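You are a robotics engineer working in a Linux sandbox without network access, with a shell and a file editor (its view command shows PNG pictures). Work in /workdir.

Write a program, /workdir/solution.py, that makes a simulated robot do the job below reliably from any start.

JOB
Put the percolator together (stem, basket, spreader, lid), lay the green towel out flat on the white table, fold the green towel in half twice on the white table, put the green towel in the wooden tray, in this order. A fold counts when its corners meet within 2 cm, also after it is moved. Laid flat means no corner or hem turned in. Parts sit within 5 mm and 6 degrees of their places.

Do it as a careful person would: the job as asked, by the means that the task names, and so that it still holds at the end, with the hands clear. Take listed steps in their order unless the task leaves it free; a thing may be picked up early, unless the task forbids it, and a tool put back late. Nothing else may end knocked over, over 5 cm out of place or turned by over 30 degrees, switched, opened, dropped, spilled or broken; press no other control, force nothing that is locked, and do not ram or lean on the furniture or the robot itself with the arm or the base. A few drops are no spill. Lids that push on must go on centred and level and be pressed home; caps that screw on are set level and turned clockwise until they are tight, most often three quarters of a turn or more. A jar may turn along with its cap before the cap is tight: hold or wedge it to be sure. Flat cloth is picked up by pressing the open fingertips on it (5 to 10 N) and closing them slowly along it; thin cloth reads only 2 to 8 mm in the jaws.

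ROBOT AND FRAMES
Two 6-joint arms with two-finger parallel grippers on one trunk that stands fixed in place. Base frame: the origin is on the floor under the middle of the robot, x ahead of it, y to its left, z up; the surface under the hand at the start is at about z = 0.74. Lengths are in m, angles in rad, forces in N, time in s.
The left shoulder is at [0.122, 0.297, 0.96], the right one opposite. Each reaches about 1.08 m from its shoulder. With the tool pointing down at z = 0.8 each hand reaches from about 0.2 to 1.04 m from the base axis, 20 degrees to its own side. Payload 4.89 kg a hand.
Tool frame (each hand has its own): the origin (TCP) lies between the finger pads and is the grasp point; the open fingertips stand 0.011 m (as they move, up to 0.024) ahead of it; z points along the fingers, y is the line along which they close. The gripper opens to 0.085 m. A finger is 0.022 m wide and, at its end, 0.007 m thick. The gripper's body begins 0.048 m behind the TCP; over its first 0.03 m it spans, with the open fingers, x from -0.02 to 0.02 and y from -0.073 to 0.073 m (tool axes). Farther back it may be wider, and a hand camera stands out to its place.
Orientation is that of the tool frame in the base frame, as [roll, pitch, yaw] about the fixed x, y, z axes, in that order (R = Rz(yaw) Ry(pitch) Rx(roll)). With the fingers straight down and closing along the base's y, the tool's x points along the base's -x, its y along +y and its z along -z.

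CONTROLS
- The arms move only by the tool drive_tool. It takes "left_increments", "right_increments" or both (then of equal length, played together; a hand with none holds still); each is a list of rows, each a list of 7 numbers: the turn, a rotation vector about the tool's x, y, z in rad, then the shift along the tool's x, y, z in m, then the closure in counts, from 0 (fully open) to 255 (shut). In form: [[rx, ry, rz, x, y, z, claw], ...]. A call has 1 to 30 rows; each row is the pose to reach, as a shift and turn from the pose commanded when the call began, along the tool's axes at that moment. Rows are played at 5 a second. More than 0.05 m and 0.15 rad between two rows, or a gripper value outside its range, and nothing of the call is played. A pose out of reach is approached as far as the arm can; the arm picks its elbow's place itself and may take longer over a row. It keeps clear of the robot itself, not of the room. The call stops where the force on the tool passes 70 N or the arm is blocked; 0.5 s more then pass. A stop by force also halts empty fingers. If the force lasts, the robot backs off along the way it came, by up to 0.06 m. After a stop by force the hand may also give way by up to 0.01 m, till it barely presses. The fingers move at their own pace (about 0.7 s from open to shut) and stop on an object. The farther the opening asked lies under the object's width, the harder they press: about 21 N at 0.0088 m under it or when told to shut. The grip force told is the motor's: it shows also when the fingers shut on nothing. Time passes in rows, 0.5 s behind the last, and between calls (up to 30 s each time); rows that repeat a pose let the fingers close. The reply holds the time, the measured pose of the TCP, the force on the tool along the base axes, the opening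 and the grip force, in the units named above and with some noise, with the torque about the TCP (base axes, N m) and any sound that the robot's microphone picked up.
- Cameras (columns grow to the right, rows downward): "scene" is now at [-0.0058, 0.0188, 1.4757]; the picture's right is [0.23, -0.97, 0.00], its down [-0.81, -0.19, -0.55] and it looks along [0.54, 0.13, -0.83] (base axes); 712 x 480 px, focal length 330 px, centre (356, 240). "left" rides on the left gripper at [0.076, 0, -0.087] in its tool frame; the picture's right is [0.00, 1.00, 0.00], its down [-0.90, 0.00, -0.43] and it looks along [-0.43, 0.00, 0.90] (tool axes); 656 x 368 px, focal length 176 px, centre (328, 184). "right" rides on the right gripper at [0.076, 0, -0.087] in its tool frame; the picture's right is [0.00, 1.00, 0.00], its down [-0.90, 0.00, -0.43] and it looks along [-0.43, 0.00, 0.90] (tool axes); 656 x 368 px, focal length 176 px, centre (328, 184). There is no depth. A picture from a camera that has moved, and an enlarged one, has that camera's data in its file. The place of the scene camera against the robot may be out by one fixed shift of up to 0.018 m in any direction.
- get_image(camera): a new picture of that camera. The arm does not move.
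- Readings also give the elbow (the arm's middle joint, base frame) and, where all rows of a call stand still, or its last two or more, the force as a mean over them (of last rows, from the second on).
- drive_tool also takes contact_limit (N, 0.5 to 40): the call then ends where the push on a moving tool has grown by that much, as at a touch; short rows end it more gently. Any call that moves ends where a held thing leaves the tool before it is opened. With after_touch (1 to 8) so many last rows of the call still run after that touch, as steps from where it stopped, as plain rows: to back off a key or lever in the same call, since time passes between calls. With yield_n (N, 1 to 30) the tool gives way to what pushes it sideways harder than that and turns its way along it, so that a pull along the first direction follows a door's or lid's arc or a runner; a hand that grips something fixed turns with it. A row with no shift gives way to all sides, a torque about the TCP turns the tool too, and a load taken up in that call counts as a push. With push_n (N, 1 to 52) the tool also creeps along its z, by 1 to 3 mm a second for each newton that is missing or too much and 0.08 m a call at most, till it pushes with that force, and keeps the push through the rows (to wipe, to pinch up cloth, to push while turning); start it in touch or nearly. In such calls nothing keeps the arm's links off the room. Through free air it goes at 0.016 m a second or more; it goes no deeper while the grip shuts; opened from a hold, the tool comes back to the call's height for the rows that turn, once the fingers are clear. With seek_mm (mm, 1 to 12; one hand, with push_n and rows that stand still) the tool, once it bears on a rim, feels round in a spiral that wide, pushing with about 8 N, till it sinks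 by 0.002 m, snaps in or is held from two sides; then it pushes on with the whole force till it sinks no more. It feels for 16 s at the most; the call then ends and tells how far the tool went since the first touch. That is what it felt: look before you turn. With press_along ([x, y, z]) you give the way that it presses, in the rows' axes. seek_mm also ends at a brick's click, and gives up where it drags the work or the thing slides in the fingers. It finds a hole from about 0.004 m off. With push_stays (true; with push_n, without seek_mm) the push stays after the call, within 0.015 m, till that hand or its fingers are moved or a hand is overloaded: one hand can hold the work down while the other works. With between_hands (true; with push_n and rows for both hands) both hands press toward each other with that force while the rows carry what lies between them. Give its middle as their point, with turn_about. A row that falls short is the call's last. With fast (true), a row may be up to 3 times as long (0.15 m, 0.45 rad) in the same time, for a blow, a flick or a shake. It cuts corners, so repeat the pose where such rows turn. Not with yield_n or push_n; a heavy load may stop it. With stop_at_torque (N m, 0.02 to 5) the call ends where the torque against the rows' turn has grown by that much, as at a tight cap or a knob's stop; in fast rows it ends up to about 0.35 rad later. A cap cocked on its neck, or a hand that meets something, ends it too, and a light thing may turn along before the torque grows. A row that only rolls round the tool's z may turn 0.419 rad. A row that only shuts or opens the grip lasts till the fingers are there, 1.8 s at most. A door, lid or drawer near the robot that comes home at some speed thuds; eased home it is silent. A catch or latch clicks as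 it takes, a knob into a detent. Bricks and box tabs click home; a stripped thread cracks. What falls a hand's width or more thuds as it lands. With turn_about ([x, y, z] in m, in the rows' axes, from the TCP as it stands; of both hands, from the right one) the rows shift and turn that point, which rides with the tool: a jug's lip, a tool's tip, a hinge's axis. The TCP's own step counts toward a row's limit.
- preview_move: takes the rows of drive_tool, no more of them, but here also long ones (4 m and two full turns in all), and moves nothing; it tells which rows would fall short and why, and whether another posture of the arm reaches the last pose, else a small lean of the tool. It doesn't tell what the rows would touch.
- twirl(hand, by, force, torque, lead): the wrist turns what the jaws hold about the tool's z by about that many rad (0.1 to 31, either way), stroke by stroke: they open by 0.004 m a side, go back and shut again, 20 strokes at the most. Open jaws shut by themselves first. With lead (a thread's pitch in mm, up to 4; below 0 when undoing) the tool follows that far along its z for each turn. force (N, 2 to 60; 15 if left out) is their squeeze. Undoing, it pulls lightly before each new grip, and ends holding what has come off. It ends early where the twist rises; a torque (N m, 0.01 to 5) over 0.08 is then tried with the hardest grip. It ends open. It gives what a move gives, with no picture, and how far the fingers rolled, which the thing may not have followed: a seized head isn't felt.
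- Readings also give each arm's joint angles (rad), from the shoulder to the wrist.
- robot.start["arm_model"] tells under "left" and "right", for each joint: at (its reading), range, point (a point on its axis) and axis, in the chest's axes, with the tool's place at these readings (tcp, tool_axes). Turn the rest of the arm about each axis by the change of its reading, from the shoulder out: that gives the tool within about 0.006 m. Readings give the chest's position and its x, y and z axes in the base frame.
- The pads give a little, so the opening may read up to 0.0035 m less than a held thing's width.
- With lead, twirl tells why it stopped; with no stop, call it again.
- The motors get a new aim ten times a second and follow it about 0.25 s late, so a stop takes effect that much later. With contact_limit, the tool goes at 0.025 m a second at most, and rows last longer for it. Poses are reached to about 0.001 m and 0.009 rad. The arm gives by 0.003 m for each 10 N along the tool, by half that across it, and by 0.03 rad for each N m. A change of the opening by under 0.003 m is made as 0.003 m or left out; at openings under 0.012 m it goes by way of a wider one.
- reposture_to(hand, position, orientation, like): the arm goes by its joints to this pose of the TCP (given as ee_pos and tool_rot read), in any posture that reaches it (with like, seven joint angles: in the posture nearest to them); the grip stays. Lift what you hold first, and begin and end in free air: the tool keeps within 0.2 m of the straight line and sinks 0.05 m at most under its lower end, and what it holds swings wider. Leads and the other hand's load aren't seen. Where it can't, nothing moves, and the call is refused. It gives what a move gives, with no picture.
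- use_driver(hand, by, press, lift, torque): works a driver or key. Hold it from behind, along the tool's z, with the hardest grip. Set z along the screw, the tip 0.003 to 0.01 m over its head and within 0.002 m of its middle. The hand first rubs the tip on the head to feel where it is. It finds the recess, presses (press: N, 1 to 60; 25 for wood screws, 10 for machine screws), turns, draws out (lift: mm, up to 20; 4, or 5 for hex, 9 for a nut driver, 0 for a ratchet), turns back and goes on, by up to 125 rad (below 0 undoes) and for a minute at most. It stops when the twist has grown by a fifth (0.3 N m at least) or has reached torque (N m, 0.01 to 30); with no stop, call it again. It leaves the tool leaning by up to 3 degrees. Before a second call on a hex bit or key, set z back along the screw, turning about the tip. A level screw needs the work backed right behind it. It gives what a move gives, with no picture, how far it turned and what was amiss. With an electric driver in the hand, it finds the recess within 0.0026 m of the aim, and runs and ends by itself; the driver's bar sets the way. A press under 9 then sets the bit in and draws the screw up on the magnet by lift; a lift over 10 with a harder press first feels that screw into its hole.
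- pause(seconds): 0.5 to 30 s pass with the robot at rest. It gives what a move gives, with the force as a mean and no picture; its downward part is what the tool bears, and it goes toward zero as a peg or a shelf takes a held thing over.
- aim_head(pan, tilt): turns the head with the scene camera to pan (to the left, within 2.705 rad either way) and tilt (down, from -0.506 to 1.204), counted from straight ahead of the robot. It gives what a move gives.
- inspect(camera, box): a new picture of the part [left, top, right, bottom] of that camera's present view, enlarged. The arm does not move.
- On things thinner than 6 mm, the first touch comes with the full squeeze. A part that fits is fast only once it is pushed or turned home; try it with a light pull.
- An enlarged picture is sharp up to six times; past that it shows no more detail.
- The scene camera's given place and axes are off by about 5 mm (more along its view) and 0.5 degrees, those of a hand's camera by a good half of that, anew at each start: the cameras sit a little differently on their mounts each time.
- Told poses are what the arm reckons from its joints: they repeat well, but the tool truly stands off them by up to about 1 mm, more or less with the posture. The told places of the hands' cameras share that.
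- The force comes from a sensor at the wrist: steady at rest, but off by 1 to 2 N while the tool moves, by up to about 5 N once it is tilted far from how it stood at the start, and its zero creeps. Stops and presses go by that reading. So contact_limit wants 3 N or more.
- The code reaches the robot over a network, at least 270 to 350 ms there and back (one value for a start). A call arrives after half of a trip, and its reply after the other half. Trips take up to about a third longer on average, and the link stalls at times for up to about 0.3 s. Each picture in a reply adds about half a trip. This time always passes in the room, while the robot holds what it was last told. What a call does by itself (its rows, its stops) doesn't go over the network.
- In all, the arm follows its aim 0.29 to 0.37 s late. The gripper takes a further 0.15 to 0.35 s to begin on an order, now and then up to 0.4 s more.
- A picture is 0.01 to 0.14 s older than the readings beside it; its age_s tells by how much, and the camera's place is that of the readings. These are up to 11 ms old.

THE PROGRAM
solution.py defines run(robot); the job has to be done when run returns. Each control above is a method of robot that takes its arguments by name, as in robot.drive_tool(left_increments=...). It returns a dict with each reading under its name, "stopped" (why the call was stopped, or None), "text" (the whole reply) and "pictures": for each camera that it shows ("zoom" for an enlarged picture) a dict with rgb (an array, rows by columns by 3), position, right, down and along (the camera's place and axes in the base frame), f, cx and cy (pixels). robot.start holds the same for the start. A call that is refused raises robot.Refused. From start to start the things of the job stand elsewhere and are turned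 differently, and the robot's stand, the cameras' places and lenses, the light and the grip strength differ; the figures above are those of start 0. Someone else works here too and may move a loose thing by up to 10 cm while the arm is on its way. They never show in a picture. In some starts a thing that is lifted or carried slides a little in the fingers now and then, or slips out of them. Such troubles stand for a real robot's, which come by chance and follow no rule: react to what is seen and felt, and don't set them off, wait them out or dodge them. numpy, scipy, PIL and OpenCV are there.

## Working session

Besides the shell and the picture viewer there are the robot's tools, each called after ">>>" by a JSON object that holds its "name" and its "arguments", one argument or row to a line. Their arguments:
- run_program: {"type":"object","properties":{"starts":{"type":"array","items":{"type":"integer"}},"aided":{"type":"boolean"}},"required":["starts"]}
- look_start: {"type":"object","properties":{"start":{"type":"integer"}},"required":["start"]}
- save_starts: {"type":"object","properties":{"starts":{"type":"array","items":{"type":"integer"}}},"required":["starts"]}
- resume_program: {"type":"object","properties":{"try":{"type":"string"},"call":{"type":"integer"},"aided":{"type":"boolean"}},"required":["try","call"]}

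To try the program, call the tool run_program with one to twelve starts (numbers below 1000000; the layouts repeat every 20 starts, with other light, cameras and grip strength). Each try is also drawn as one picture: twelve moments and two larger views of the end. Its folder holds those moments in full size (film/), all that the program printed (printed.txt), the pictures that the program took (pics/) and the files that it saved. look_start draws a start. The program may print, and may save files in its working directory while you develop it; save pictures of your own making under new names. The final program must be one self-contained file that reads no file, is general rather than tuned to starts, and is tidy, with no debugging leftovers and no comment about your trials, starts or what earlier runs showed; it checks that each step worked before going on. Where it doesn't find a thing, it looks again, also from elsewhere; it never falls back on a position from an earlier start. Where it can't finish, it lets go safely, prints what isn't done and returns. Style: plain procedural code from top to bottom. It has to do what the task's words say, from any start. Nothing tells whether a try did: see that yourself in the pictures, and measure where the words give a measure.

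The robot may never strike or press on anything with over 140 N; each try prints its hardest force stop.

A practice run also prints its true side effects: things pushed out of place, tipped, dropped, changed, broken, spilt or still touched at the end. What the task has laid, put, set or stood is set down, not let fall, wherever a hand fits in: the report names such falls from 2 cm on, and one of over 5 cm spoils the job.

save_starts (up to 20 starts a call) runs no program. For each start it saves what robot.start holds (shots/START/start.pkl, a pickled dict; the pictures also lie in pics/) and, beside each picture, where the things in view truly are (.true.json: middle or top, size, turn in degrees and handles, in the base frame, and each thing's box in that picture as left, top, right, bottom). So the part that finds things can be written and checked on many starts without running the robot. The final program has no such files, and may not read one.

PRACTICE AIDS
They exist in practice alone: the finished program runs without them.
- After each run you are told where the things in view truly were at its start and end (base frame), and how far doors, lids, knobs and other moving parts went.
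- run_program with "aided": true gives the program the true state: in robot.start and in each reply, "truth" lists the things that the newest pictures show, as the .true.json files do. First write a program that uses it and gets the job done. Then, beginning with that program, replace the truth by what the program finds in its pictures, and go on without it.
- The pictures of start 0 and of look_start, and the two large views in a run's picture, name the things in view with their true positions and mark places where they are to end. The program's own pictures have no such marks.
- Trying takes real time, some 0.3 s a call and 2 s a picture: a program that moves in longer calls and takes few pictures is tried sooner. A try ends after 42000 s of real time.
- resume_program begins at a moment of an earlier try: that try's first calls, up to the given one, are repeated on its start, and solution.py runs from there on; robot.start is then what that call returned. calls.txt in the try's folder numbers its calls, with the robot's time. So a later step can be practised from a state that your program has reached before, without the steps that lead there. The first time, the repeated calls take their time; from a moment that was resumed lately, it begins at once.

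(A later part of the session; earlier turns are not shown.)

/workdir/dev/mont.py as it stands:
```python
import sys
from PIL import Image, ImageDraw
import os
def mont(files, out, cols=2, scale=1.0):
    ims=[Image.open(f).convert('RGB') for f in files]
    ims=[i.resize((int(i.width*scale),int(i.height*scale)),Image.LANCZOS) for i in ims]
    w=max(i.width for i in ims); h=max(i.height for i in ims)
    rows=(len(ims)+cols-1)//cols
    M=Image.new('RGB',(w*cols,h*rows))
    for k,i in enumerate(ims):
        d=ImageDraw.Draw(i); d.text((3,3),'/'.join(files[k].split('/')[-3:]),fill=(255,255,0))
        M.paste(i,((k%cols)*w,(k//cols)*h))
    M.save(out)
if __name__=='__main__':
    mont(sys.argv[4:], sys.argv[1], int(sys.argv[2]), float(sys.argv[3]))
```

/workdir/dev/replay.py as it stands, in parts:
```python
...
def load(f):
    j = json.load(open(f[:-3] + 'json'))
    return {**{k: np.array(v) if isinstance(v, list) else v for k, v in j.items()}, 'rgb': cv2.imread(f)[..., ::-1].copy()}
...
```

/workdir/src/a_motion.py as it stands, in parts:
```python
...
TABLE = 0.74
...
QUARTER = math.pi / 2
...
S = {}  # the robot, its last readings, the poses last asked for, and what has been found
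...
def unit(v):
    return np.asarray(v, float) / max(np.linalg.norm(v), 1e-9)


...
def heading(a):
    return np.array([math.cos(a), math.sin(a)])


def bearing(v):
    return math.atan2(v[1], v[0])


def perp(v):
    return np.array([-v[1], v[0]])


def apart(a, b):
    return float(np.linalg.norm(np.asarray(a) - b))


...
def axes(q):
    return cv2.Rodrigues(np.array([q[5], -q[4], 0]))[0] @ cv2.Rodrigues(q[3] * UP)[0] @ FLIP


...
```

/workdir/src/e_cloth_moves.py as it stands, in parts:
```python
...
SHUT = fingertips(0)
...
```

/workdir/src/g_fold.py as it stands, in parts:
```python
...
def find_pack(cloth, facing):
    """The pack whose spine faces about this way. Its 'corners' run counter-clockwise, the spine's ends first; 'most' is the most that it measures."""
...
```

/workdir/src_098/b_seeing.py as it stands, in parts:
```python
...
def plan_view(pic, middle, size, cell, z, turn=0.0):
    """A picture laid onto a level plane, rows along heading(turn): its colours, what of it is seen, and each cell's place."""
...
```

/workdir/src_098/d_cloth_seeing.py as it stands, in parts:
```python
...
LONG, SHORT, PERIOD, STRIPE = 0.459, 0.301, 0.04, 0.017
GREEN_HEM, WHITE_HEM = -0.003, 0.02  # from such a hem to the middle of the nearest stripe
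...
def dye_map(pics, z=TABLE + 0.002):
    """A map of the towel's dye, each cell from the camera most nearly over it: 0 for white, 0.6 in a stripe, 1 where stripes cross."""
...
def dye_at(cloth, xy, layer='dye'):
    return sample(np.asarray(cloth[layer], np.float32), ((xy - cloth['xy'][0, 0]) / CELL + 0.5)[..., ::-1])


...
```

View /workdir/tmp/a.png

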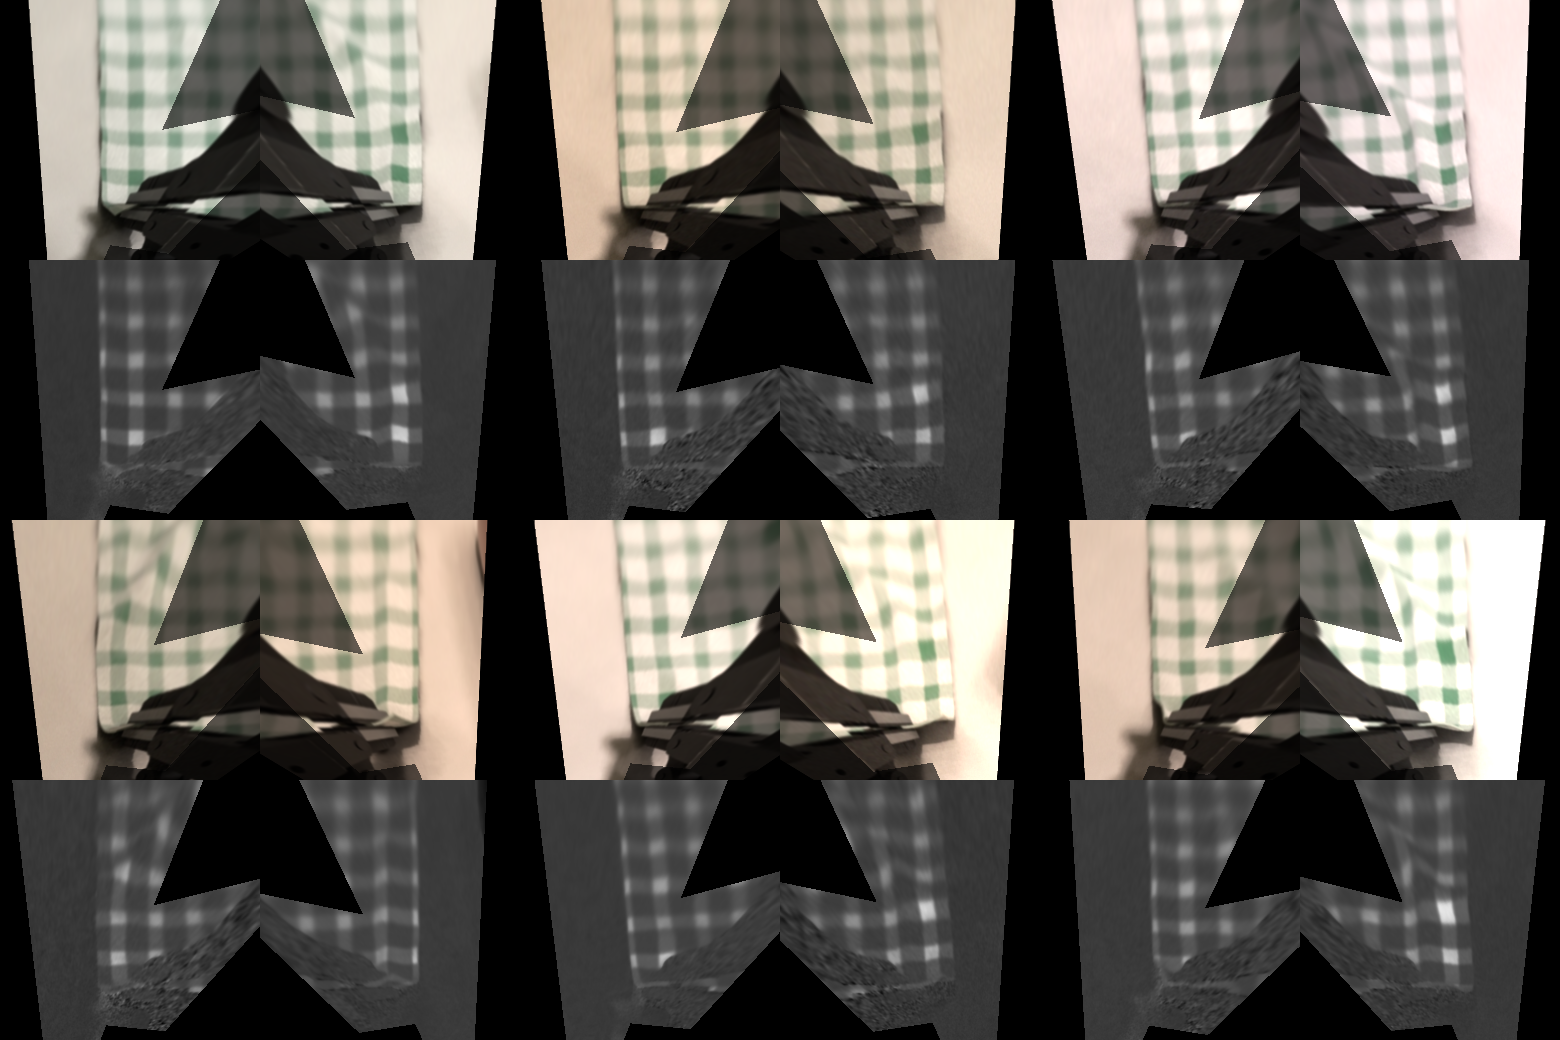

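```bash
cd /workdir && cat > tmp/t3.py <<'EOF'
import sys,glob,re,pickle
src = ''.join(open(f).read() for f in sorted(glob.glob('/workdir/src/[a-z]_*.py')))
exec(src)
data=pickle.load(open('tmp/traced.pkl','rb'))
def greenness(rgb):
    return np.log(rgb + 6) @ [-1, 1.6, -0.6]
def tail(pic,t,along,inward,mid,z):
    rgb,seen,_=plan_view(pic,t+0.04*along+mid*inward,(0.1,0.04),0.001,TABLE+z,bearing(along))
    g=greenness(rgb).mean(1); g=np.clip(g-np.median(g[80:]),0,0.05)
    k=np.cumsum(g-0.018).argmax()
    return k-10, g[:max(k,1)].mean(), g[k:].max(),g[k+5:].max()
out=[]
for name,k,hand,s in data:
    S.update(s['S']); q=s['asked'][hand]; R=axes(q); t=q[:3]+SHUT*R[:,2]; along=unit(R[:2,0]); inward=unit(R[:2,2])
    C=np.array(s['truth']['green towel']['own_corners']); C=C[np.linalg.norm(C-t,axis=1)<0.08]
    if not len(C): continue
    true=1000*((C[:,:2]-t[:2])@along).max()
    e=[tail(s['pic'],t[:2],along,inward,m,z) for m,z in((0.025,0.006),(0.035,0.004),(0.06,0.003))]
    out.append((k,round(true),name,[x[0] for x in e],np.round(e[1][1:],3)))
for k in (1,2,4,11,12):
    o=[x for x in out if x[0]==k]; E=np.array([np.array(x[3])-x[1] for x in o]); print(k,len(o),np.median(E,0),E.std(0).round(1))
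for o in sorted(out,key=lambda o:o[:2]):
    if o[0] in(1,11) or abs(o[3][1]-o[1])>9: print(*o)
EOF
python3 tmp/t3.py
```

```text
1 37 [8. 7. 7.] [4.1 4.2 5. ]
2 37 [2. 1. 1.] [6.3 6.7 7.5]
4 35 [4. 3. 3.] [6.2 6.2 6.3]
11 41 [4. 3. 4.] [21.9 24.3 26. ]
12 40 [3.  2.  2.5] [5.3 5.3 5.8]
1 1 099_start198 [np.int64(17), np.int64(15), np.int64(16)] [0.046 0.032 0.002]
1 4 099_start194 [np.int64(12), np.int64(10), np.int64(7)] [0.048 0.021 0.013]
1 5 099_start192 [np.int64(19), np.int64(18), np.int64(19)] [0.05  0.037 0.004]
1 6 098_start166 [np.int64(17), np.int64(16), np.int64(16)] [0.05  0.042 0.005]
1 7 098_start168 [np.int64(18), np.int64(17), np.int64(18)] [0.05  0.038 0.023]
1 7 098_start169 [np.int64(20), np.int64(20), np.int64(21)] [0.05  0.02  0.003]
1 8 098_start163 [np.int64(20), np.int64(19), np.int64(20)] [0.05  0.022 0.003]
1 9 097_start145 [np.int64(17), np.int64(15), np.int64(15)] [0.05  0.037 0.003]
1 9 097_start150 [np.int64(18), np.int64(16), np.int64(16)] [0.05  0.033 0.008]
1 9 098_start167 [np.int64(22), np.int64(21), np.int64(22)] [0.05  0.039 0.003]
1 9 098_start173 [np.int64(17), np.int64(17), np.int64(17)] [0.05  0.018 0.001]
1 9 099_start185 [np.int64(19), np.int64(18), np.int64(18)] [0.05  0.023 0.005]
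1 10 099_start190 [np.int64(21), np.int64(20), np.int64(20)] [0.05  0.02  0.002]
1 10 099_start195 [np.int64(19), np.int64(18), np.int64(19)] [0.049 0.04  0.002]
1 11 098_start164 [np.int64(22), np.int64(21), np.int64(22)] [0.05  0.027 0.002]
1 11 098_start171 [np.int64(19), np.int64(18), np.int64(18)] [0.05  0.028 0.004]
1 11 098_start176 [np.int64(22), np.int64(21), np.int64(21)] [0.05  0.024 0.002]
1 11 099_start193 [np.int64(20), np.int64(19), np.int64(19)] [0.05  0.033 0.003]
1 11 099_start199 [np.int64(18), np.int64(17), np.int64(18)] [0.049 0.025 0.007]
1 12 097_start153 [np.int64(17), np.int64(16), np.int64(15)] [0.05  0.026 0.024]
1 12 097_start159 [np.int64(17), np.int64(16), np.int64(15)] [0.05  0.021 0.002]
1 14 098_start172 [np.int64(20), np.int64(19), np.int64(17)] [0.05  0.02  0.012]
1 18 097_start140 [np.int64(21), np.int64(19), np.int64(18)] [0.05  0.038 0.007]
1 22 099_start181 [np.int64(30), np.int64(30), np.int64(30)] [0.05  0.018 0.013]
1 23 097_start154 [np.int64(30), np.int64(29), np.int64(28)] [0.05  0.035 0.004]
1 23 098_start162 [np.int64(31), np.int64(30), np.int64(31)] [0.05  0.049 0.011]
1 23 099_start197 [np.int64(31), np.int64(30), np.int64(30)] [0.05  0.037 0.004]
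1 24 097_start148 [np.int64(24), np.int64(23), np.int64(22)] [0.05  0.027 0.011]
1 25 098_start160 [np.int64(25), np.int64(24), np.int64(23)] [0.049 0.026 0.004]
1 25 098_start168 [np.int64(32), np.int64(31), np.int64(31)] [0.05  0.033 0.003]
1 26 099_start180 [np.int64(31), np.int64(30), np.int64(30)] [0.05  0.036 0.005]
1 27 097_start141 [np.int64(30), np.int64(28), np.int64(27)] [0.05  0.035 0.003]
1 27 097_start143 [np.int64(29), np.int64(28), np.int64(25)] [0.05  0.02  0.003]
1 27 097_start149 [np.int64(29), np.int64(28), np.int64(27)] [0.05  0.041 0.013]
1 28 097_start158 [np.int64(28), np.int64(26), np.int64(25)] [0.05  0.036 0.003]
1 29 098_start168 [np.int64(31), np.int64(29), np.int64(28)] [0.05  0.039 0.015]
1 29 099_start188 [np.int64(32), np.int64(31), np.int64(31)] [0.05  0.03  0.004]
2 25 097_start148 [np.int64(38), np.int64(37), np.int64(38)] [0.05  0.044 0.003]
2 27 097_start159 [np.int64(46), np.int64(46), np.int64(46)] [0.049 0.03  0.001]
2 28 097_start153 [np.int64(44), np.int64(44), np.int64(45)] [0.049 0.027 0.001]
2 44 098_start176 [np.int64(29), np.int64(28), np.int64(27)] [0.05  0.018 0.005]
2 49 098_start166 [np.int64(40), np.int64(37), np.int64(34)] [0.042 0.026 0.005]
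4 26 099_start199 [np.int64(-5), np.int64(-6), np.int64(-7)] [0.05  0.049 0.049]
11 -14 099_start194 [np.int64(-10), np.int64(-10), np.int64(-10)] [0.005 0.008 0.008]
11 2 099_start198 [np.int64(15), np.int64(14), np.int64(13)] [0.05  0.021 0.002]
11 4 098_start173 [np.int64(14), np.int64(13), np.int64(14)] [0.048 0.022 0.005]
11 4 098_start176 [np.int64(13), np.int64(12), np.int64(12)] [0.049 0.022 0.005]
11 5 097_start143 [np.int64(59), np.int64(62), np.int64(76)] [0.05  0.025 0.008]
11 6 098_start171 [np.int64(15), np.int64(14), np.int64(15)] [0.05  0.025 0.004]
11 7 099_start197 [np.int64(14), np.int64(13), np.int64(13)] [0.05  0.024 0.007]
11 7 099_start199 [np.int64(9), np.int64(7), np.int64(17)] [0.043 0.029 0.007]
11 9 098_start168 [np.int64(17), np.int64(18), np.int64(56)] [0.048 0.019 0.019]
11 10 097_start145 [np.int64(15), np.int64(13), np.int64(12)] [0.05  0.033 0.005]
11 10 098_start163 [np.int64(79), np.int64(79), np.int64(79)] [0.05  0.021 0.   ]
11 10 098_start166 [np.int64(15), np.int64(14), np.int64(14)] [0.049 0.019 0.003]
11 10 098_start169 [np.int64(12), np.int64(10), np.int64(13)] [0.049 0.023 0.009]
11 10 099_start190 [np.int64(17), np.int64(78), np.int64(79)] [0.034 0.021 0.   ]
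11 10 099_start199 [np.int64(14), np.int64(12), np.int64(16)] [0.043 0.042 0.009]
11 12 097_start159 [np.int64(16), np.int64(15), np.int64(15)] [0.05  0.021 0.003]
11 12 098_start160 [np.int64(18), np.int64(17), np.int64(68)] [0.05 0.05 0.05]
11 12 099_start195 [np.int64(16), np.int64(15), np.int64(16)] [0.05  0.02  0.007]
11 13 097_start140 [np.int64(76), np.int64(75), np.int64(72)] [0.05  0.027 0.002]
11 13 098_start162 [np.int64(76), np.int64(77), np.int64(78)] [0.05 0.05 0.05]
11 13 099_start192 [np.int64(74), np.int64(75), np.int64(78)] [0.05  0.04  0.003]
11 15 097_start150 [np.int64(77), np.int64(78), np.int64(78)] [0.05  0.018 0.   ]
11 15 098_start167 [np.int64(18), np.int64(16), np.int64(17)] [0.05  0.038 0.004]
11 15 099_start180 [np.int64(74), np.int64(74), np.int64(71)] [0.05  0.019 0.017]
11 16 098_start164 [np.int64(20), np.int64(18), np.int64(17)] [0.05  0.028 0.012]
11 16 099_start194 [np.int64(27), np.int64(26), np.int64(28)] [0.05  0.037 0.003]
11 19 098_start160 [np.int64(18), np.int64(16), np.int64(16)] [0.047 0.05  0.05 ]
11 19 098_start168 [np.int64(23), np.int64(22), np.int64(22)] [0.05  0.027 0.018]
11 22 097_start148 [np.int64(22), np.int64(20), np.int64(19)] [0.05  0.028 0.01 ]
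11 23 097_start154 [np.int64(30), np.int64(29), np.int64(29)] [0.05  0.04  0.006]
11 25 097_start153 [np.int64(25), np.int64(23), np.int64(23)] [0.05  0.04  0.013]
11 25 099_start181 [np.int64(28), np.int64(26), np.int64(24)] [0.05  0.026 0.005]
11 25 099_start193 [np.int64(25), np.int64(23), np.int64(22)] [0.05  0.04  0.004]
11 26 097_start141 [np.int64(27), np.int64(26), np.int64(24)] [0.05  0.022 0.005]
11 26 097_start158 [np.int64(28), np.int64(26), np.int64(25)] [0.05  0.032 0.002]
11 26 098_start160 [np.int64(27), np.int64(25), np.int64(22)] [0.05 0.05 0.05]
11 26 098_start168 [np.int64(31), np.int64(30), np.int64(29)] [0.049 0.021 0.008]
11 26 099_start188 [np.int64(30), np.int64(28), np.int64(29)] [0.05  0.048 0.013]
11 27 098_start172 [np.int64(26), np.int64(25), np.int64(29)] [0.045 0.024 0.005]
11 28 097_start149 [np.int64(30), np.int64(29), np.int64(29)] [0.05  0.046 0.014]
11 28 099_start185 [np.int64(24), np.int64(22), np.int64(22)] [0.05  0.025 0.003]
12 24 098_start173 [np.int64(45), np.int64(45), np.int64(44)] [0.05  0.022 0.003]
12 27 097_start153 [np.int64(38), np.int64(37), np.int64(38)] [0.05  0.027 0.003]
12 27 099_start192 [np.int64(42), np.int64(41), np.int64(41)] [0.05 0.05 0.05]
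12 29 098_start169 [np.int64(45), np.int64(45), np.int64(45)] [0.05  0.03  0.002]
12 32 097_start143 [np.int64(48), np.int64(46), np.int64(45)] [0.05  0.05  0.004]
12 33 097_start145 [np.int64(45), np.int64(45), np.int64(47)] [0.05  0.028 0.003]
```

```bash
cd /workdir && ls runs/103_start211 runs/103_start211/film; ls runs/103_start211/pics | tail -8; grep -l own_corners runs/103_start211/* 2>/dev/null; python3 dev/carry.py 098 099; python3 dev/mont.py tmp/a.png 2 1.0 $(ls runs/103_start211/pics/*.png | tail -4) $(ls runs/103_start216/pics/*.png | tail -2)
```

```text
runs/103_start211:
calls.txt
film
film.png
pics
printed.txt
solution.py

runs/103_start211/film:
00_0s.png
01_44s.png
02_77s.png
03_120s.png
04_177s.png
05_222s.png
06_315s.png
07_399s.png
08_550s.png
09_766s.png
10_855s.png
11_982s.png
408_zoom.json
408_zoom.png
409_zoom.json
409_zoom.png
411_zoom.json
411_zoom.png
428_zoom.json
428_zoom.png
098_start162 fold x [2 5 2 0] y [5 0 1 2] gaps  8  8  8  8 trace dy [2 2 2 2] carry dy [1 0 0 0] 0.7692 ['020', '020', '040']
098_start163 fold x [0 1 0 1] y [ 8 10  8  0] gaps 12 12 12 13 trace dy [2 3 2 2] carry dy [-1 -1  2  1] 0.77 ['021', '021', '039']
098_start164 fold x [3 5 4 0] y [3 0 3 5] gaps  9 10  9  9 trace dy [5 5 5 5] carry dy [-2  0  0  0] 0.7678 ['031', '020', '048']
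098_start166 fold x [5 6 5 0] y [4 5 4 0] gaps  8  8  8  7 trace dy [3 3 4 3] carry dy [0 0 0 2] 0.7698 ['064', '064', '040']
098_start167 fold x [0 2 3 2] y [5 6 3 0] gaps  6  6  7  7 trace dy [1 2 2 1] carry dy [-1  0  0  1] 0.7699 ['025', '025', '045']
098_start169 fold x [0 3 1 2] y [4 0 1 0] gaps 11 13 13 13 trace dy [4 4 3 4] carry dy [-2  0  1  0] 0.7692 ['075', '020', '040']
098_start171 fold x [0 6 2 5] y [9 9 8 0] gaps 13 13 11 11 trace dy [5 5 4 3] carry dy [-1  0  1  0] 0.7697 ['019', '019', '045']
098_start172 fold x [ 3  0 16  5] y [1 1 0 6] gaps 16 16 26 29 trace dy [ 1  1  0 -9] carry dy [ 3  1 -1 -5] 0.7693 ['053', '020', '033']
098_start173 fold x [ 0 15  4  9] y [9 0 9 0] gaps 17 18 17 17 trace dy [4 3 4 3] carry dy [-1  0  0  1] 0.768 ['030', '027', '034']
098_start176 fold x [2 5 2 0] y [7 7 5 0] gaps 10  8  9  8 trace dy [4 5 4 4] carry dy [-2 -1  1  1] 0.7697 ['023', '020', '040']
099_start180 fold x [0 7 3 2] y [2 0 1 1] gaps  7  8  8  7 trace dy [1 1 0 1] carry dy [ 0 -1  2  0] 0.7687 ['072', '019', '045']
099_start181 fold x [4 5 5 0] y [1 2 0 1] gaps  7  8  8  5 trace dy [4 3 4 4] carry dy [-1  0  0  2] 0.7699 ['043', '020', '043']
099_start185 fold x [0 4 2 0] y [7 4 2 0] gaps  9  9  9 10 trace dy [4 4 4 4] carry dy [-2 -1  1  1] 0.7702 ['029', '023', '047']
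099_start188 fold x [ 9 12 11  0] y [4 0 4 8] gaps 14 14 24 28 trace dy [  0   0   1 -11] carry dy [ 1  2 -1 -4] 0.7692 ['056', '022', '041']
099_start190 fold x [ 9 10  7  0] y [5 4 0 2] gaps 11  9  9  7 trace dy [6 8 7 8] carry dy [-1  0  0  2] 0.7693 ['043', '020', '040']
099_start192 fold x [7 7 8 0] y [4 0 4 1] gaps 13 12 12  9 trace dy [2 2 1 2] carry dy [-1  0  0  3] 0.7703 ['067', '061', '045']
099_start193 fold x [0 3 5 9] y [17 17 10  0] gaps 20 21 21 21 trace dy [1 1 1 0] carry dy [-3  0  1  0] 0.7696 ['041', '020', '044']
099_start194 fold x [ 2  0 13  6] y [3 2 0 6] gaps 13 18 17 16 trace dy [-5 -6 -5 -5] carry dy [ 0  1 -2  0] 0.7681 ['024', '024', '032']
099_start195 fold x [0 8 4 7] y [13 13 11  0] gaps 15 14 15 14 trace dy [1 1 0 1] carry dy [-2 -1  2  1] 0.7702 ['056', '020', '040']
099_start197 fold x [0 9 3 3] y [3 0 3 0] gaps 13 15 14 15 trace dy [-2 -3 -3 -3] carry dy [-1  0  0  0] 0.7693 ['050', '022', '043']
099_start198 fold x [12 10  4  0] y [10  9 18  0] gaps 18 18 18 17 trace dy [ 0 -1 -1 -2] carry dy [0 0 0 2] 0.7699 ['060', '055', '039']
099_start199 fold x [6 7 0 7] y [ 3  2 10  0] gaps 16 17 16 14 trace dy [-3 -2 -2 -3] carry dy [ 0 -2  0  0] 0.7692 ['047', '014', '040']
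```

View /workdir/tmp/a.png

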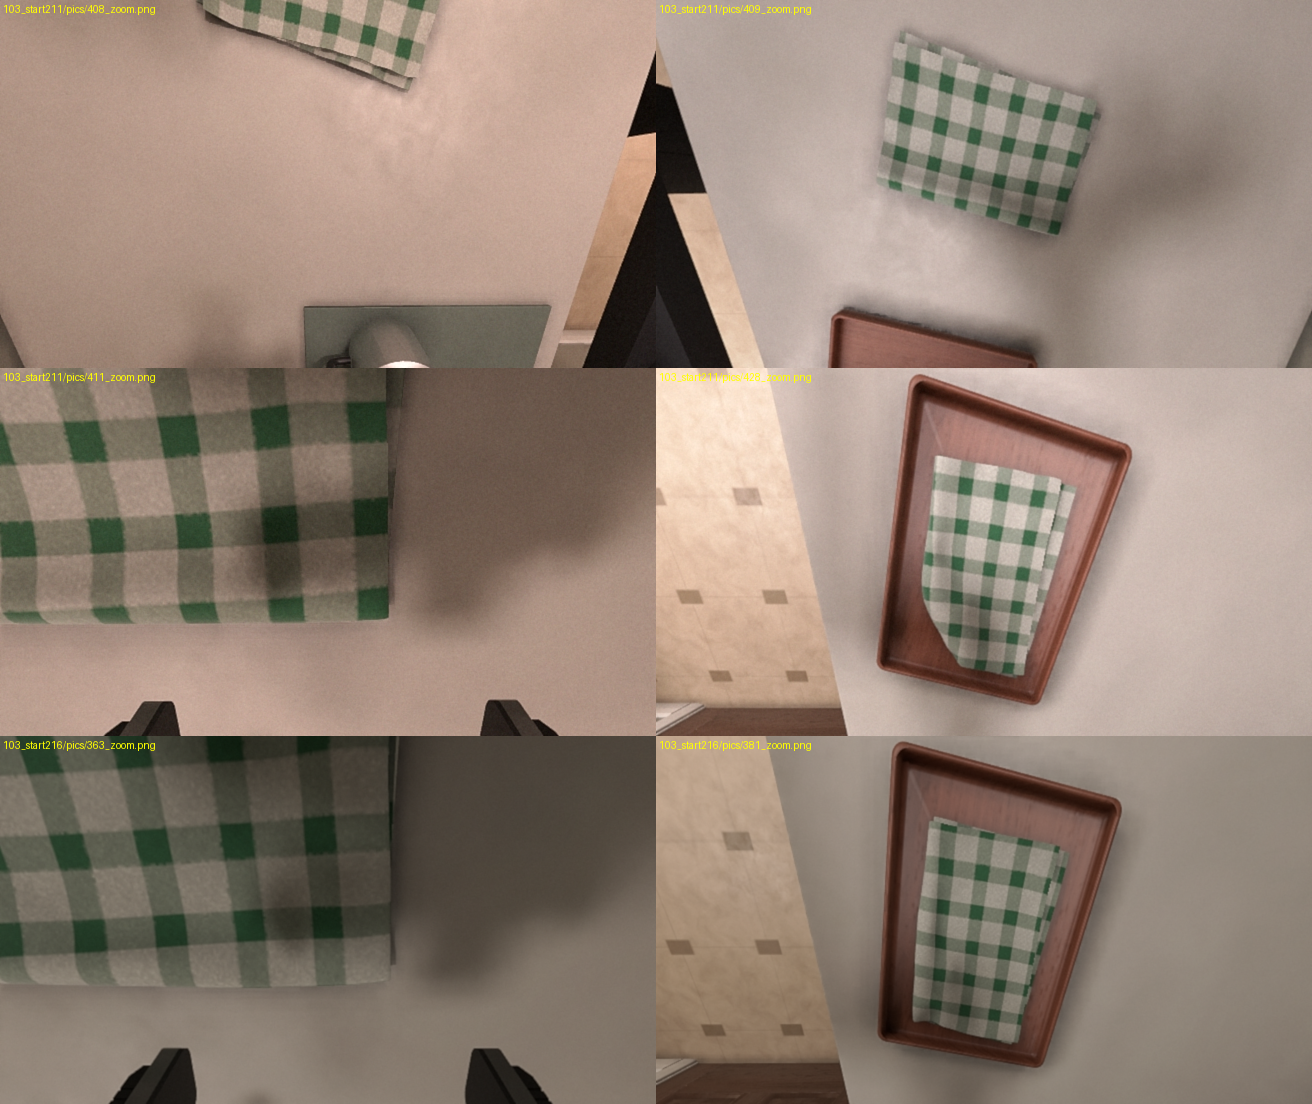

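```bash
cd /workdir && rm -f tmp/a.png && COLS=3 PX=520 python3 dev/replay.py 103_216 0.52 160 290 | tail -40
```

```text
LOOK 196 471.8 spread 0.84
  near hem 0.930 [ 0.5288 -0.0923] [0.5389 0.2013]
LOOK 236 586.5 spread 0.93
  near hem 0.939 [ 0.5194 -0.0699] [0.5264 0.224 ]
  sheet c0:523 z-740 b0.01 h0.04 s 8 | c0:971 z-740 b0.06 h0.08 s10 | c0:998 z-740 b0.02 h0.07 s16 | c0:574 z-740 b0.04 h0.06 s10 | None None
LOOK 254 642.0 spread 0.93
  near hem 0.946 [ 0.5214 -0.0705] [0.5245 0.2264]
  sheet c0:524 z-740 b0.01 h0.07 s 7 | c0:973 z-740 b0.04 h0.07 s 9 | c0:999 z-740 b0.04 h0.08 s13 | c0:572 z-740 b0.08 h0.07 s 8 | None None
LOOK 279 701.6 spread 0.52
LOOK 286 723.0 spread 0.47
  pack #0 [291. 295. 224. 226.] fill 0.977
```

View /workdir/tmp/a.png

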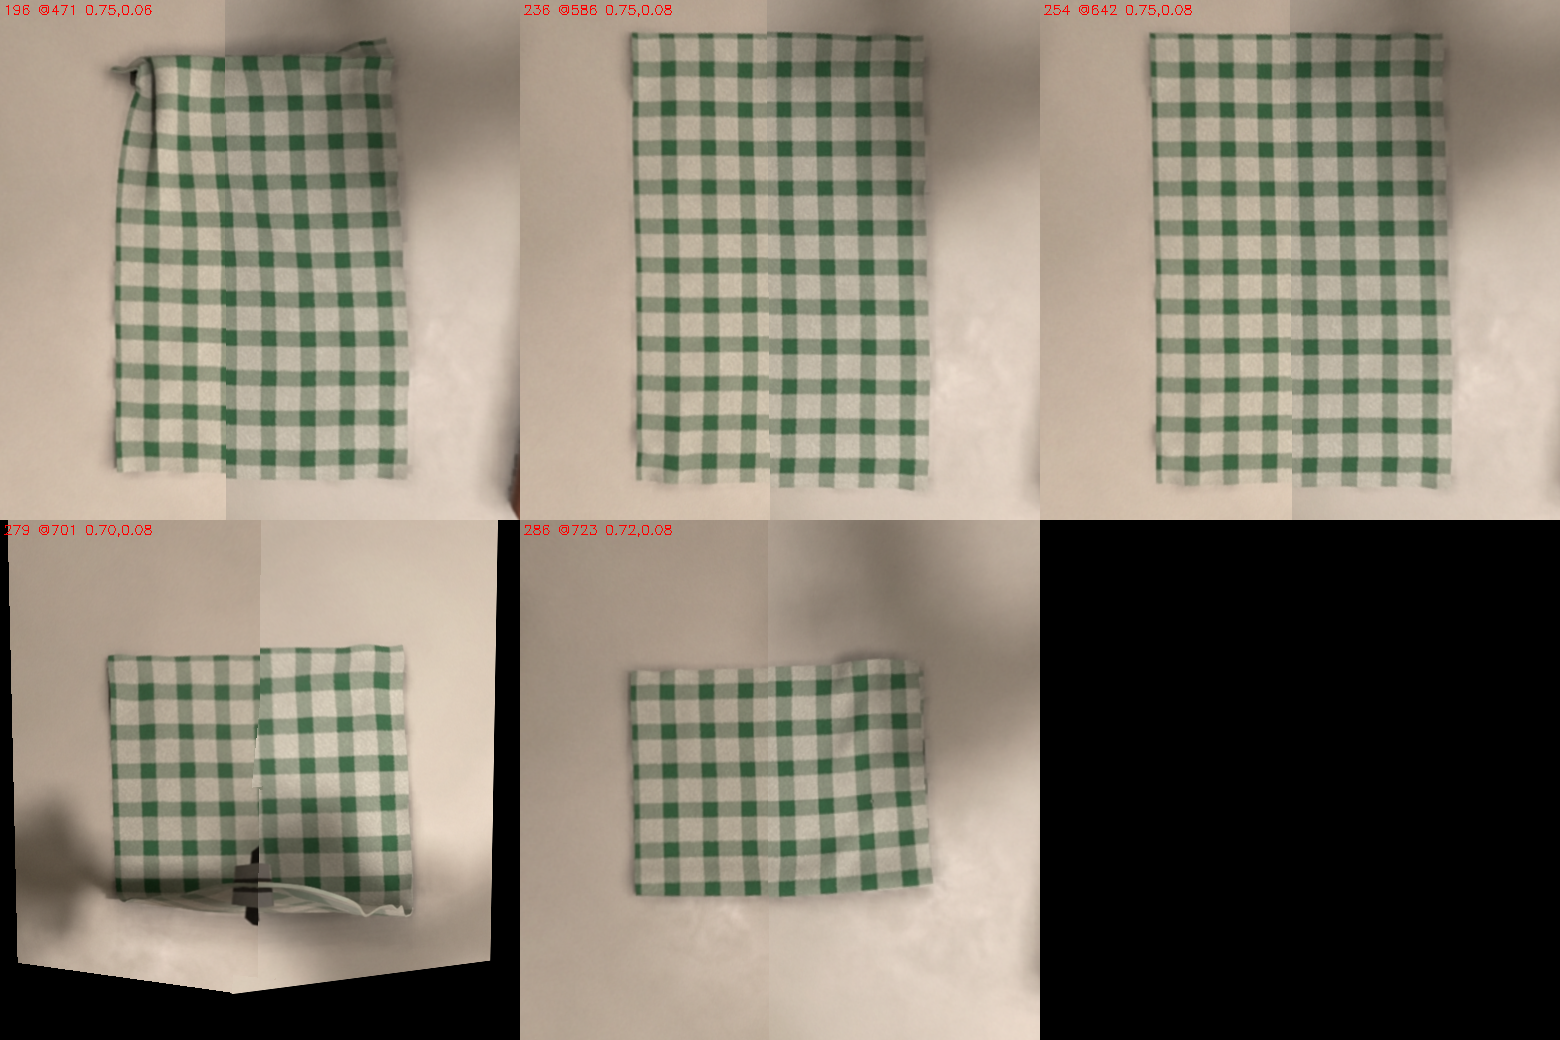

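```bash
cd /workdir && cat > tmp/t4.py <<'EOF'
import sys,glob,re,pickle
src = ''.join(open(f).read() for f in sorted(glob.glob('/workdir/src/[a-z]_*.py')))
exec(src)
def dbg_pack(*a): pass
data=[]
for r in ('095','096','097','098','099'):
  for d in sorted(glob.glob('/workdir/runs/%s_*'%r)):
    try: L=open(d+'/log.txt').read().splitlines()
    except: continue
    order=None
    for i,l in enumerate(L):
        m=re.search(r'FLAT +(\[\[.*\]\]) open',l)
        if m:
            c=np.array(eval(m[1]),float); near=np.argsort(c[:,0]); N=sorted(near[:2],key=lambda i:c[i,1]); F=sorted(near[2:],key=lambda i:c[i,1]); order=[F[0],N[0],N[1],F[1]]
        m=re.search(r'pack #(\d+) \[ ?(\d+)\. +(\d+)\. +(\d+)\. +(\d+)\.',l)
        if m and order and 200<int(m[2])<250 and 120<int(m[4])<170 and 'pinched' not in L[i+2]:
            n=int(m[1]); tray='  tray ' in L[i-1]
            sh=[pickle.load(open(d+'/shot%03d.pkl'%k,'rb')) for k in ((n,) if tray else (n-1,n))]
            S.update(sh[-1]['S']); cloth=dye_map([s['pic'] for s in sh],TABLE+(0.012 if tray else 0.008))
            C=np.array(sh[-1]['truth']['green towel']['own_corners'])[order]
            mid,sides,ang=cv2.minAreaRect(cloth['points'].astype(np.float32)); f=math.radians(ang)+QUARTER*(sides[0]>sides[1])
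            pack=min((find_pack(cloth,f+k*np.pi) for k in (0,1)),key=lambda p:apart(p['corners'][3],C[:,:2].mean(0)))
            data.append((d[-12:],n,tray,''.join(map(str,order)),C,pack))
pickle.dump(data,open('tmp/packs.pkl','wb')); print(len(data))
EOF
python3 tmp/t4.py; cat > tmp/t5.py <<'EOF'
import sys,glob,re,pickle
src = ''.join(open(f).read() for f in sorted(glob.glob('/workdir/src/[a-z]_*.py')))
exec(src)
data=pickle.load(open('tmp/packs.pkl','rb'))
def phases(pack):
    u=heading(pack['turn']); ways=np.array([u,-perp(u)]); out=[]
    grid=np.mgrid[0.02:0.0981:0.002,0.01:0.05:0.002].transpose(1,2,0)
    for w in (ways,ways[::-1]):
        z=(dye_at(pack['cloth'],pack['corners'][3]+grid@w)*np.exp(2j*np.pi*grid[...,0]/PERIOD)).mean()
        out.append(np.angle(z)/2/np.pi*PERIOD%PERIOD)
    return np.array(out),ways
E=[]
for name,n,tray,order,C,pack in data:
    ph,ways=phases(pack); loc=(C[:,:2]-pack['corners'][3])@ways.T
    firsts={'0':(GREEN_HEM,GREEN_HEM),'1':(WHITE_HEM,GREEN_HEM),'2':(WHITE_HEM,WHITE_HEM),'3':(GREEN_HEM,WHITE_HEM)}[order[3]]
    step=(ph-firsts+0.012)%PERIOD-0.012
    gap=max(apart(a,b) for a in C for b in C)
    E.append(step-(loc[3]-loc.min(0)))
    if tray or gap>0.017: print(name,n,'T' if tray else ' ',order,'est',np.round(step*1000),'true step',np.round(1000*(loc[3]-loc.min(0))),'gap %d'%(1000*gap),np.round(1000*pack['most']),np.round(1000*pack['size']))
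E=np.array(E)*1000; print(np.median(E,0),E.std(0))
EOF
python3 tmp/t5.py
```

```text
138
097_start141 96 T 3210 est [-1.  6.] true step [0. 8.] gap 9 [224. 146.] [221. 145.]
097_start145 97 T 3210 est [-0.  5.] true step [0. 6.] gap 8 [226. 148.] [224. 147.]
097_start149 100 T 0123 est [1. 5.] true step [5. 6.] gap 7 [222. 147.] [221. 145.]
097_start150 75   3210 est [1. 5.] true step [0. 9.] gap 18 [231. 148.] [230. 146.]
097_start150 78   3210 est [1. 7.] true step [0. 9.] gap 18 [233. 147.] [231. 146.]
097_start150 84 T 3210 est [-1. 12.] true step [ 3. 13.] gap 15 [224. 149.] [222. 147.]
097_start153 100   1032 est [-1.  2.] true step [0. 8.] gap 26 [226. 149.] [226. 148.]
097_start153 103   1032 est [-1.  5.] true step [ 0. 10.] gap 26 [228. 148.] [227. 148.]
097_start154 88   0123 est [ 1. -2.] true step [2. 8.] gap 18 [234. 148.] [233. 145.]
097_start154 91   0123 est [-1.  7.] true step [3. 9.] gap 17 [233. 150.] [231. 148.]
097_start154 97 T 0123 est [1. 5.] true step [ 5. 10.] gap 16 [226. 147.] [224. 145.]
097_start158 106 T 3210 est [1. 3.] true step [3. 4.] gap 14 [224. 148.] [224. 147.]
097_start159 75   3210 est [-0.  5.] true step [0. 5.] gap 19 [231. 151.] [230. 149.]
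097_start159 78   3210 est [1. 2.] true step [0. 5.] gap 19 [232. 148.] [230. 148.]
097_start159 84 T 3210 est [0. 7.] true step [4. 9.] gap 19 [225. 148.] [222. 147.]
098_start162 91 T 3210 est [-2.  6.] true step [1. 5.] gap 8 [224. 149.] [220. 140.]
098_start163 91 T 3210 est [1. 7.] true step [2. 8.] gap 13 [224. 149.] [222. 148.]
098_start164 95 T 3210 est [0. 5.] true step [3. 7.] gap 9 [225. 147.] [222. 146.]
098_start166 91 T 3210 est [1. 4.] true step [3. 4.] gap 7 [225. 149.] [223. 148.]
098_start167 91 T 3210 est [0. 4.] true step [1. 5.] gap 7 [223. 147.] [222. 146.]
098_start168 105   0123 est [21. 10.] true step [ 0. 56.] gap 56 [225. 169.] [224. 159.]
098_start168 159   3210 est [-0.  9.] true step [ 0. 14.] gap 18 [233. 148.] [231. 146.]
098_start168 161   3210 est [-1. 10.] true step [ 0. 14.] gap 18 [232. 148.] [231. 146.]
098_start168 163   3210 est [-1. 10.] true step [ 0. 14.] gap 18 [232. 148.] [231. 146.]
098_start168 165   3210 est [-1. 10.] true step [ 0. 14.] gap 18 [232. 148.] [230. 146.]
098_start168 167   3210 est [-1. 12.] true step [ 0. 14.] gap 18 [232. 147.] [230. 146.]
098_start169 91 T 3210 est [-0.  5.] true step [0. 9.] gap 13 [226. 146.] [224. 145.]
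098_start171 100 T 3210 est [-1.  7.] true step [1. 9.] gap 11 [226. 148.] [223. 147.]
098_start172 105 T 0123 est [-2. 20.] true step [ 0. 27.] gap 29 [228. 155.] [223. 153.]
098_start173 92   3210 est [ 1. 10.] true step [ 0. 13.] gap 17 [228. 147.] [228. 147.]
098_start173 95   3210 est [ 1. 10.] true step [ 0. 13.] gap 17 [229. 147.] [228. 147.]
098_start173 98   3210 est [-0. 10.] true step [ 0. 13.] gap 17 [229. 147.] [228. 147.]
098_start173 104 T 3210 est [ 0. 13.] true step [ 0. 15.] gap 17 [228. 150.] [223. 149.]
098_start176 91 T 3210 est [0. 6.] true step [1. 7.] gap 8 [224. 149.] [221. 149.]
099_start180 91 T 3210 est [-0.  8.] true step [0. 7.] gap 7 [226. 148.] [225. 146.]
099_start181 94 T 3210 est [0. 3.] true step [2. 4.] gap 5 [224. 148.] [221. 147.]
099_start185 100 T 3210 est [0. 5.] true step [0. 6.] gap 10 [226. 147.] [223. 147.]
099_start188 91 T 0123 est [-2. 21.] true step [ 0. 26.] gap 28 [231. 154.] [226. 149.]
099_start190 91 T 3210 est [0. 4.] true step [1. 5.] gap 7 [225. 149.] [221. 148.]
099_start192 94 T 3210 est [0. 4.] true step [0. 4.] gap 9 [226. 148.] [223. 147.]
099_start193 79   3210 est [1. 3.] true step [0. 6.] gap 20 [230. 149.] [228. 147.]
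099_start193 82   3210 est [1. 3.] true step [0. 6.] gap 20 [228. 150.] [228. 147.]
099_start193 85   3210 est [1. 3.] true step [0. 6.] gap 20 [234. 150.] [231. 147.]
099_start193 91 T 3210 est [-1.  9.] true step [ 0. 11.] gap 21 [235. 146.] [230. 140.]
099_start194 103 T 0123 est [1. 8.] true step [ 0. 11.] gap 16 [228. 151.] [225. 149.]
099_start195 91 T 3210 est [-1.  9.] true step [ 1. 12.] gap 14 [229. 147.] [223. 146.]
099_start197 91 T 3210 est [ 0. 10.] true step [ 0. 12.] gap 15 [226. 148.] [223. 145.]
099_start198 99   1032 est [-0.  5.] true step [0. 8.] gap 17 [234. 147.] [231. 147.]
099_start198 102   1032 est [-2.  5.] true step [0. 8.] gap 18 [232. 147.] [230. 146.]
099_start198 105   1032 est [-2.  6.] true step [0. 9.] gap 18 [230. 149.] [230. 149.]
099_start198 111 T 1032 est [0. 6.] true step [ 0. 10.] gap 17 [228. 148.] [226. 147.]
099_start199 111   1032 est [-0.  4.] true step [0. 7.] gap 17 [232. 148.] [229. 148.]
099_start199 117   1032 est [-2.  5.] true step [0. 8.] gap 18 [230. 150.] [230. 149.]
099_start199 123 T 1032 est [-0.  5.] true step [0. 6.] gap 14 [229. 147.] [226. 146.]
[-0.20702684 -1.57681891] [2.21585378 4.32933372]
```

```bash
cd /workdir && rm -f tmp/a.png && COLS=7 PX=240 python3 dev/replay.py 103_200 0.52 | cut -c1-150 | sed 's/c0:[0-9]* z-740//g' | tail -60
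```

```text
LOOK 150 326.4 spread 0.28
  pack #0 [212. 227. 175. 187.] fill 0.980
LOOK 201 469.8 spread 0.85
  near hem 0.934 [ 0.5284 -0.0273] [0.5414 0.2679]
LOOK 242 584.2 spread 0.90
  near hem 0.938 [ 0.5029 -0.0158] [0.5118 0.2803]
  sheet  b0.00 h0.04 s 7 |  b0.04 h0.95 s40 |  b0.97 h0.94 s33 |  b0.02 h0.03 s11 | None None
LOOK 283 704.3 spread 0.90
  near hem 0.942 [ 0.5033 -0.0198] [0.5082 0.2763]
  sheet  b0.00 h0.03 s 7 |  b0.05 h0.47 s38 |  b0.93 h0.75 s42 |  b0.02 h0.05 s 9 | None None
LOOK 304 767.2 spread 0.91
  near hem 0.922 [0.4697 0.0574] [0.4926 0.3529]
  sheet  b0.01 h0.03 s 5 |  b0.09 h0.94 s34 |  b0.97 h0.94 s32 |  b0.05 h0.05 s 8 | None None
LOOK 315 791.7 spread 0.90
  near hem 0.940 [ 0.5135 -0.0308] [0.5237 0.265 ]
  sheet  b0.01 h0.04 s 9 |  b0.02 h0.94 s39 |  b0.97 h0.94 s34 |  b0.01 h0.03 s10 | None None
LOOK 355 902.5 spread 0.91
  near hem 0.817 [ 0.5296 -0.0044] [0.5397 0.2847]
LOOK 434 1125.8 spread 0.72
  near hem 0.753 [0.5443 0.0154] [0.6065 0.2938]
LOOK 482 1271.5 spread 0.65
  near hem 0.674 [0.5307 0.0023] [0.5584 0.2782]
LOOK 529 1413.1 spread 0.75
  near hem 0.807 [ 0.5343 -0.0391] [0.5241 0.2473]
LOOK 577 1556.2 spread 0.81
  near hem 0.835 [ 0.5806 -0.0868] [0.5401 0.2033]
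LOOK 624 1697.3 spread 0.83
  near hem 0.812 [ 0.5389 -0.0418] [0.5273 0.2487]
LOOK 670 1825.6 spread 0.84
  near hem 0.819 [ 0.5297 -0.0392] [0.5244 0.2539]
LOOK 717 1960.7 spread 0.85
  near hem 0.814 [ 0.5283 -0.0214] [0.5346 0.2712]
LOOK 763 2082.0 spread 0.85
  near hem 0.821 [ 0.5329 -0.0437] [0.5296 0.2486]
LOOK 840 2302.0 spread 0.74
  near hem 0.866 [ 0.5273 -0.0217] [0.5736 0.2651]
LOOK 914 2513.5 spread 0.33
  pack #0 [382. 268. 109. 123.] fill 1.220
LOOK 917 2525.3 spread 0.33
  pack #0 [406. 265. 121. 122.] fill 1.123
LOOK 963 2650.6 spread 0.68
  near hem 0.675 [ 0.5391 -0.0574] [0.5274 0.225 ]
LOOK 998 2751.7 spread 0.41
  pack #0 [464. 288. 129. 119.] fill 1.201
LOOK 1001 2768.1 spread 0.39
  pack #0 [466. 292. 125. 106.] fill 1.219
LOOK 1062 2933.2 spread 0.81
  near hem 0.844 [ 0.4951 -0.0159] [0.5336 0.2708]
```

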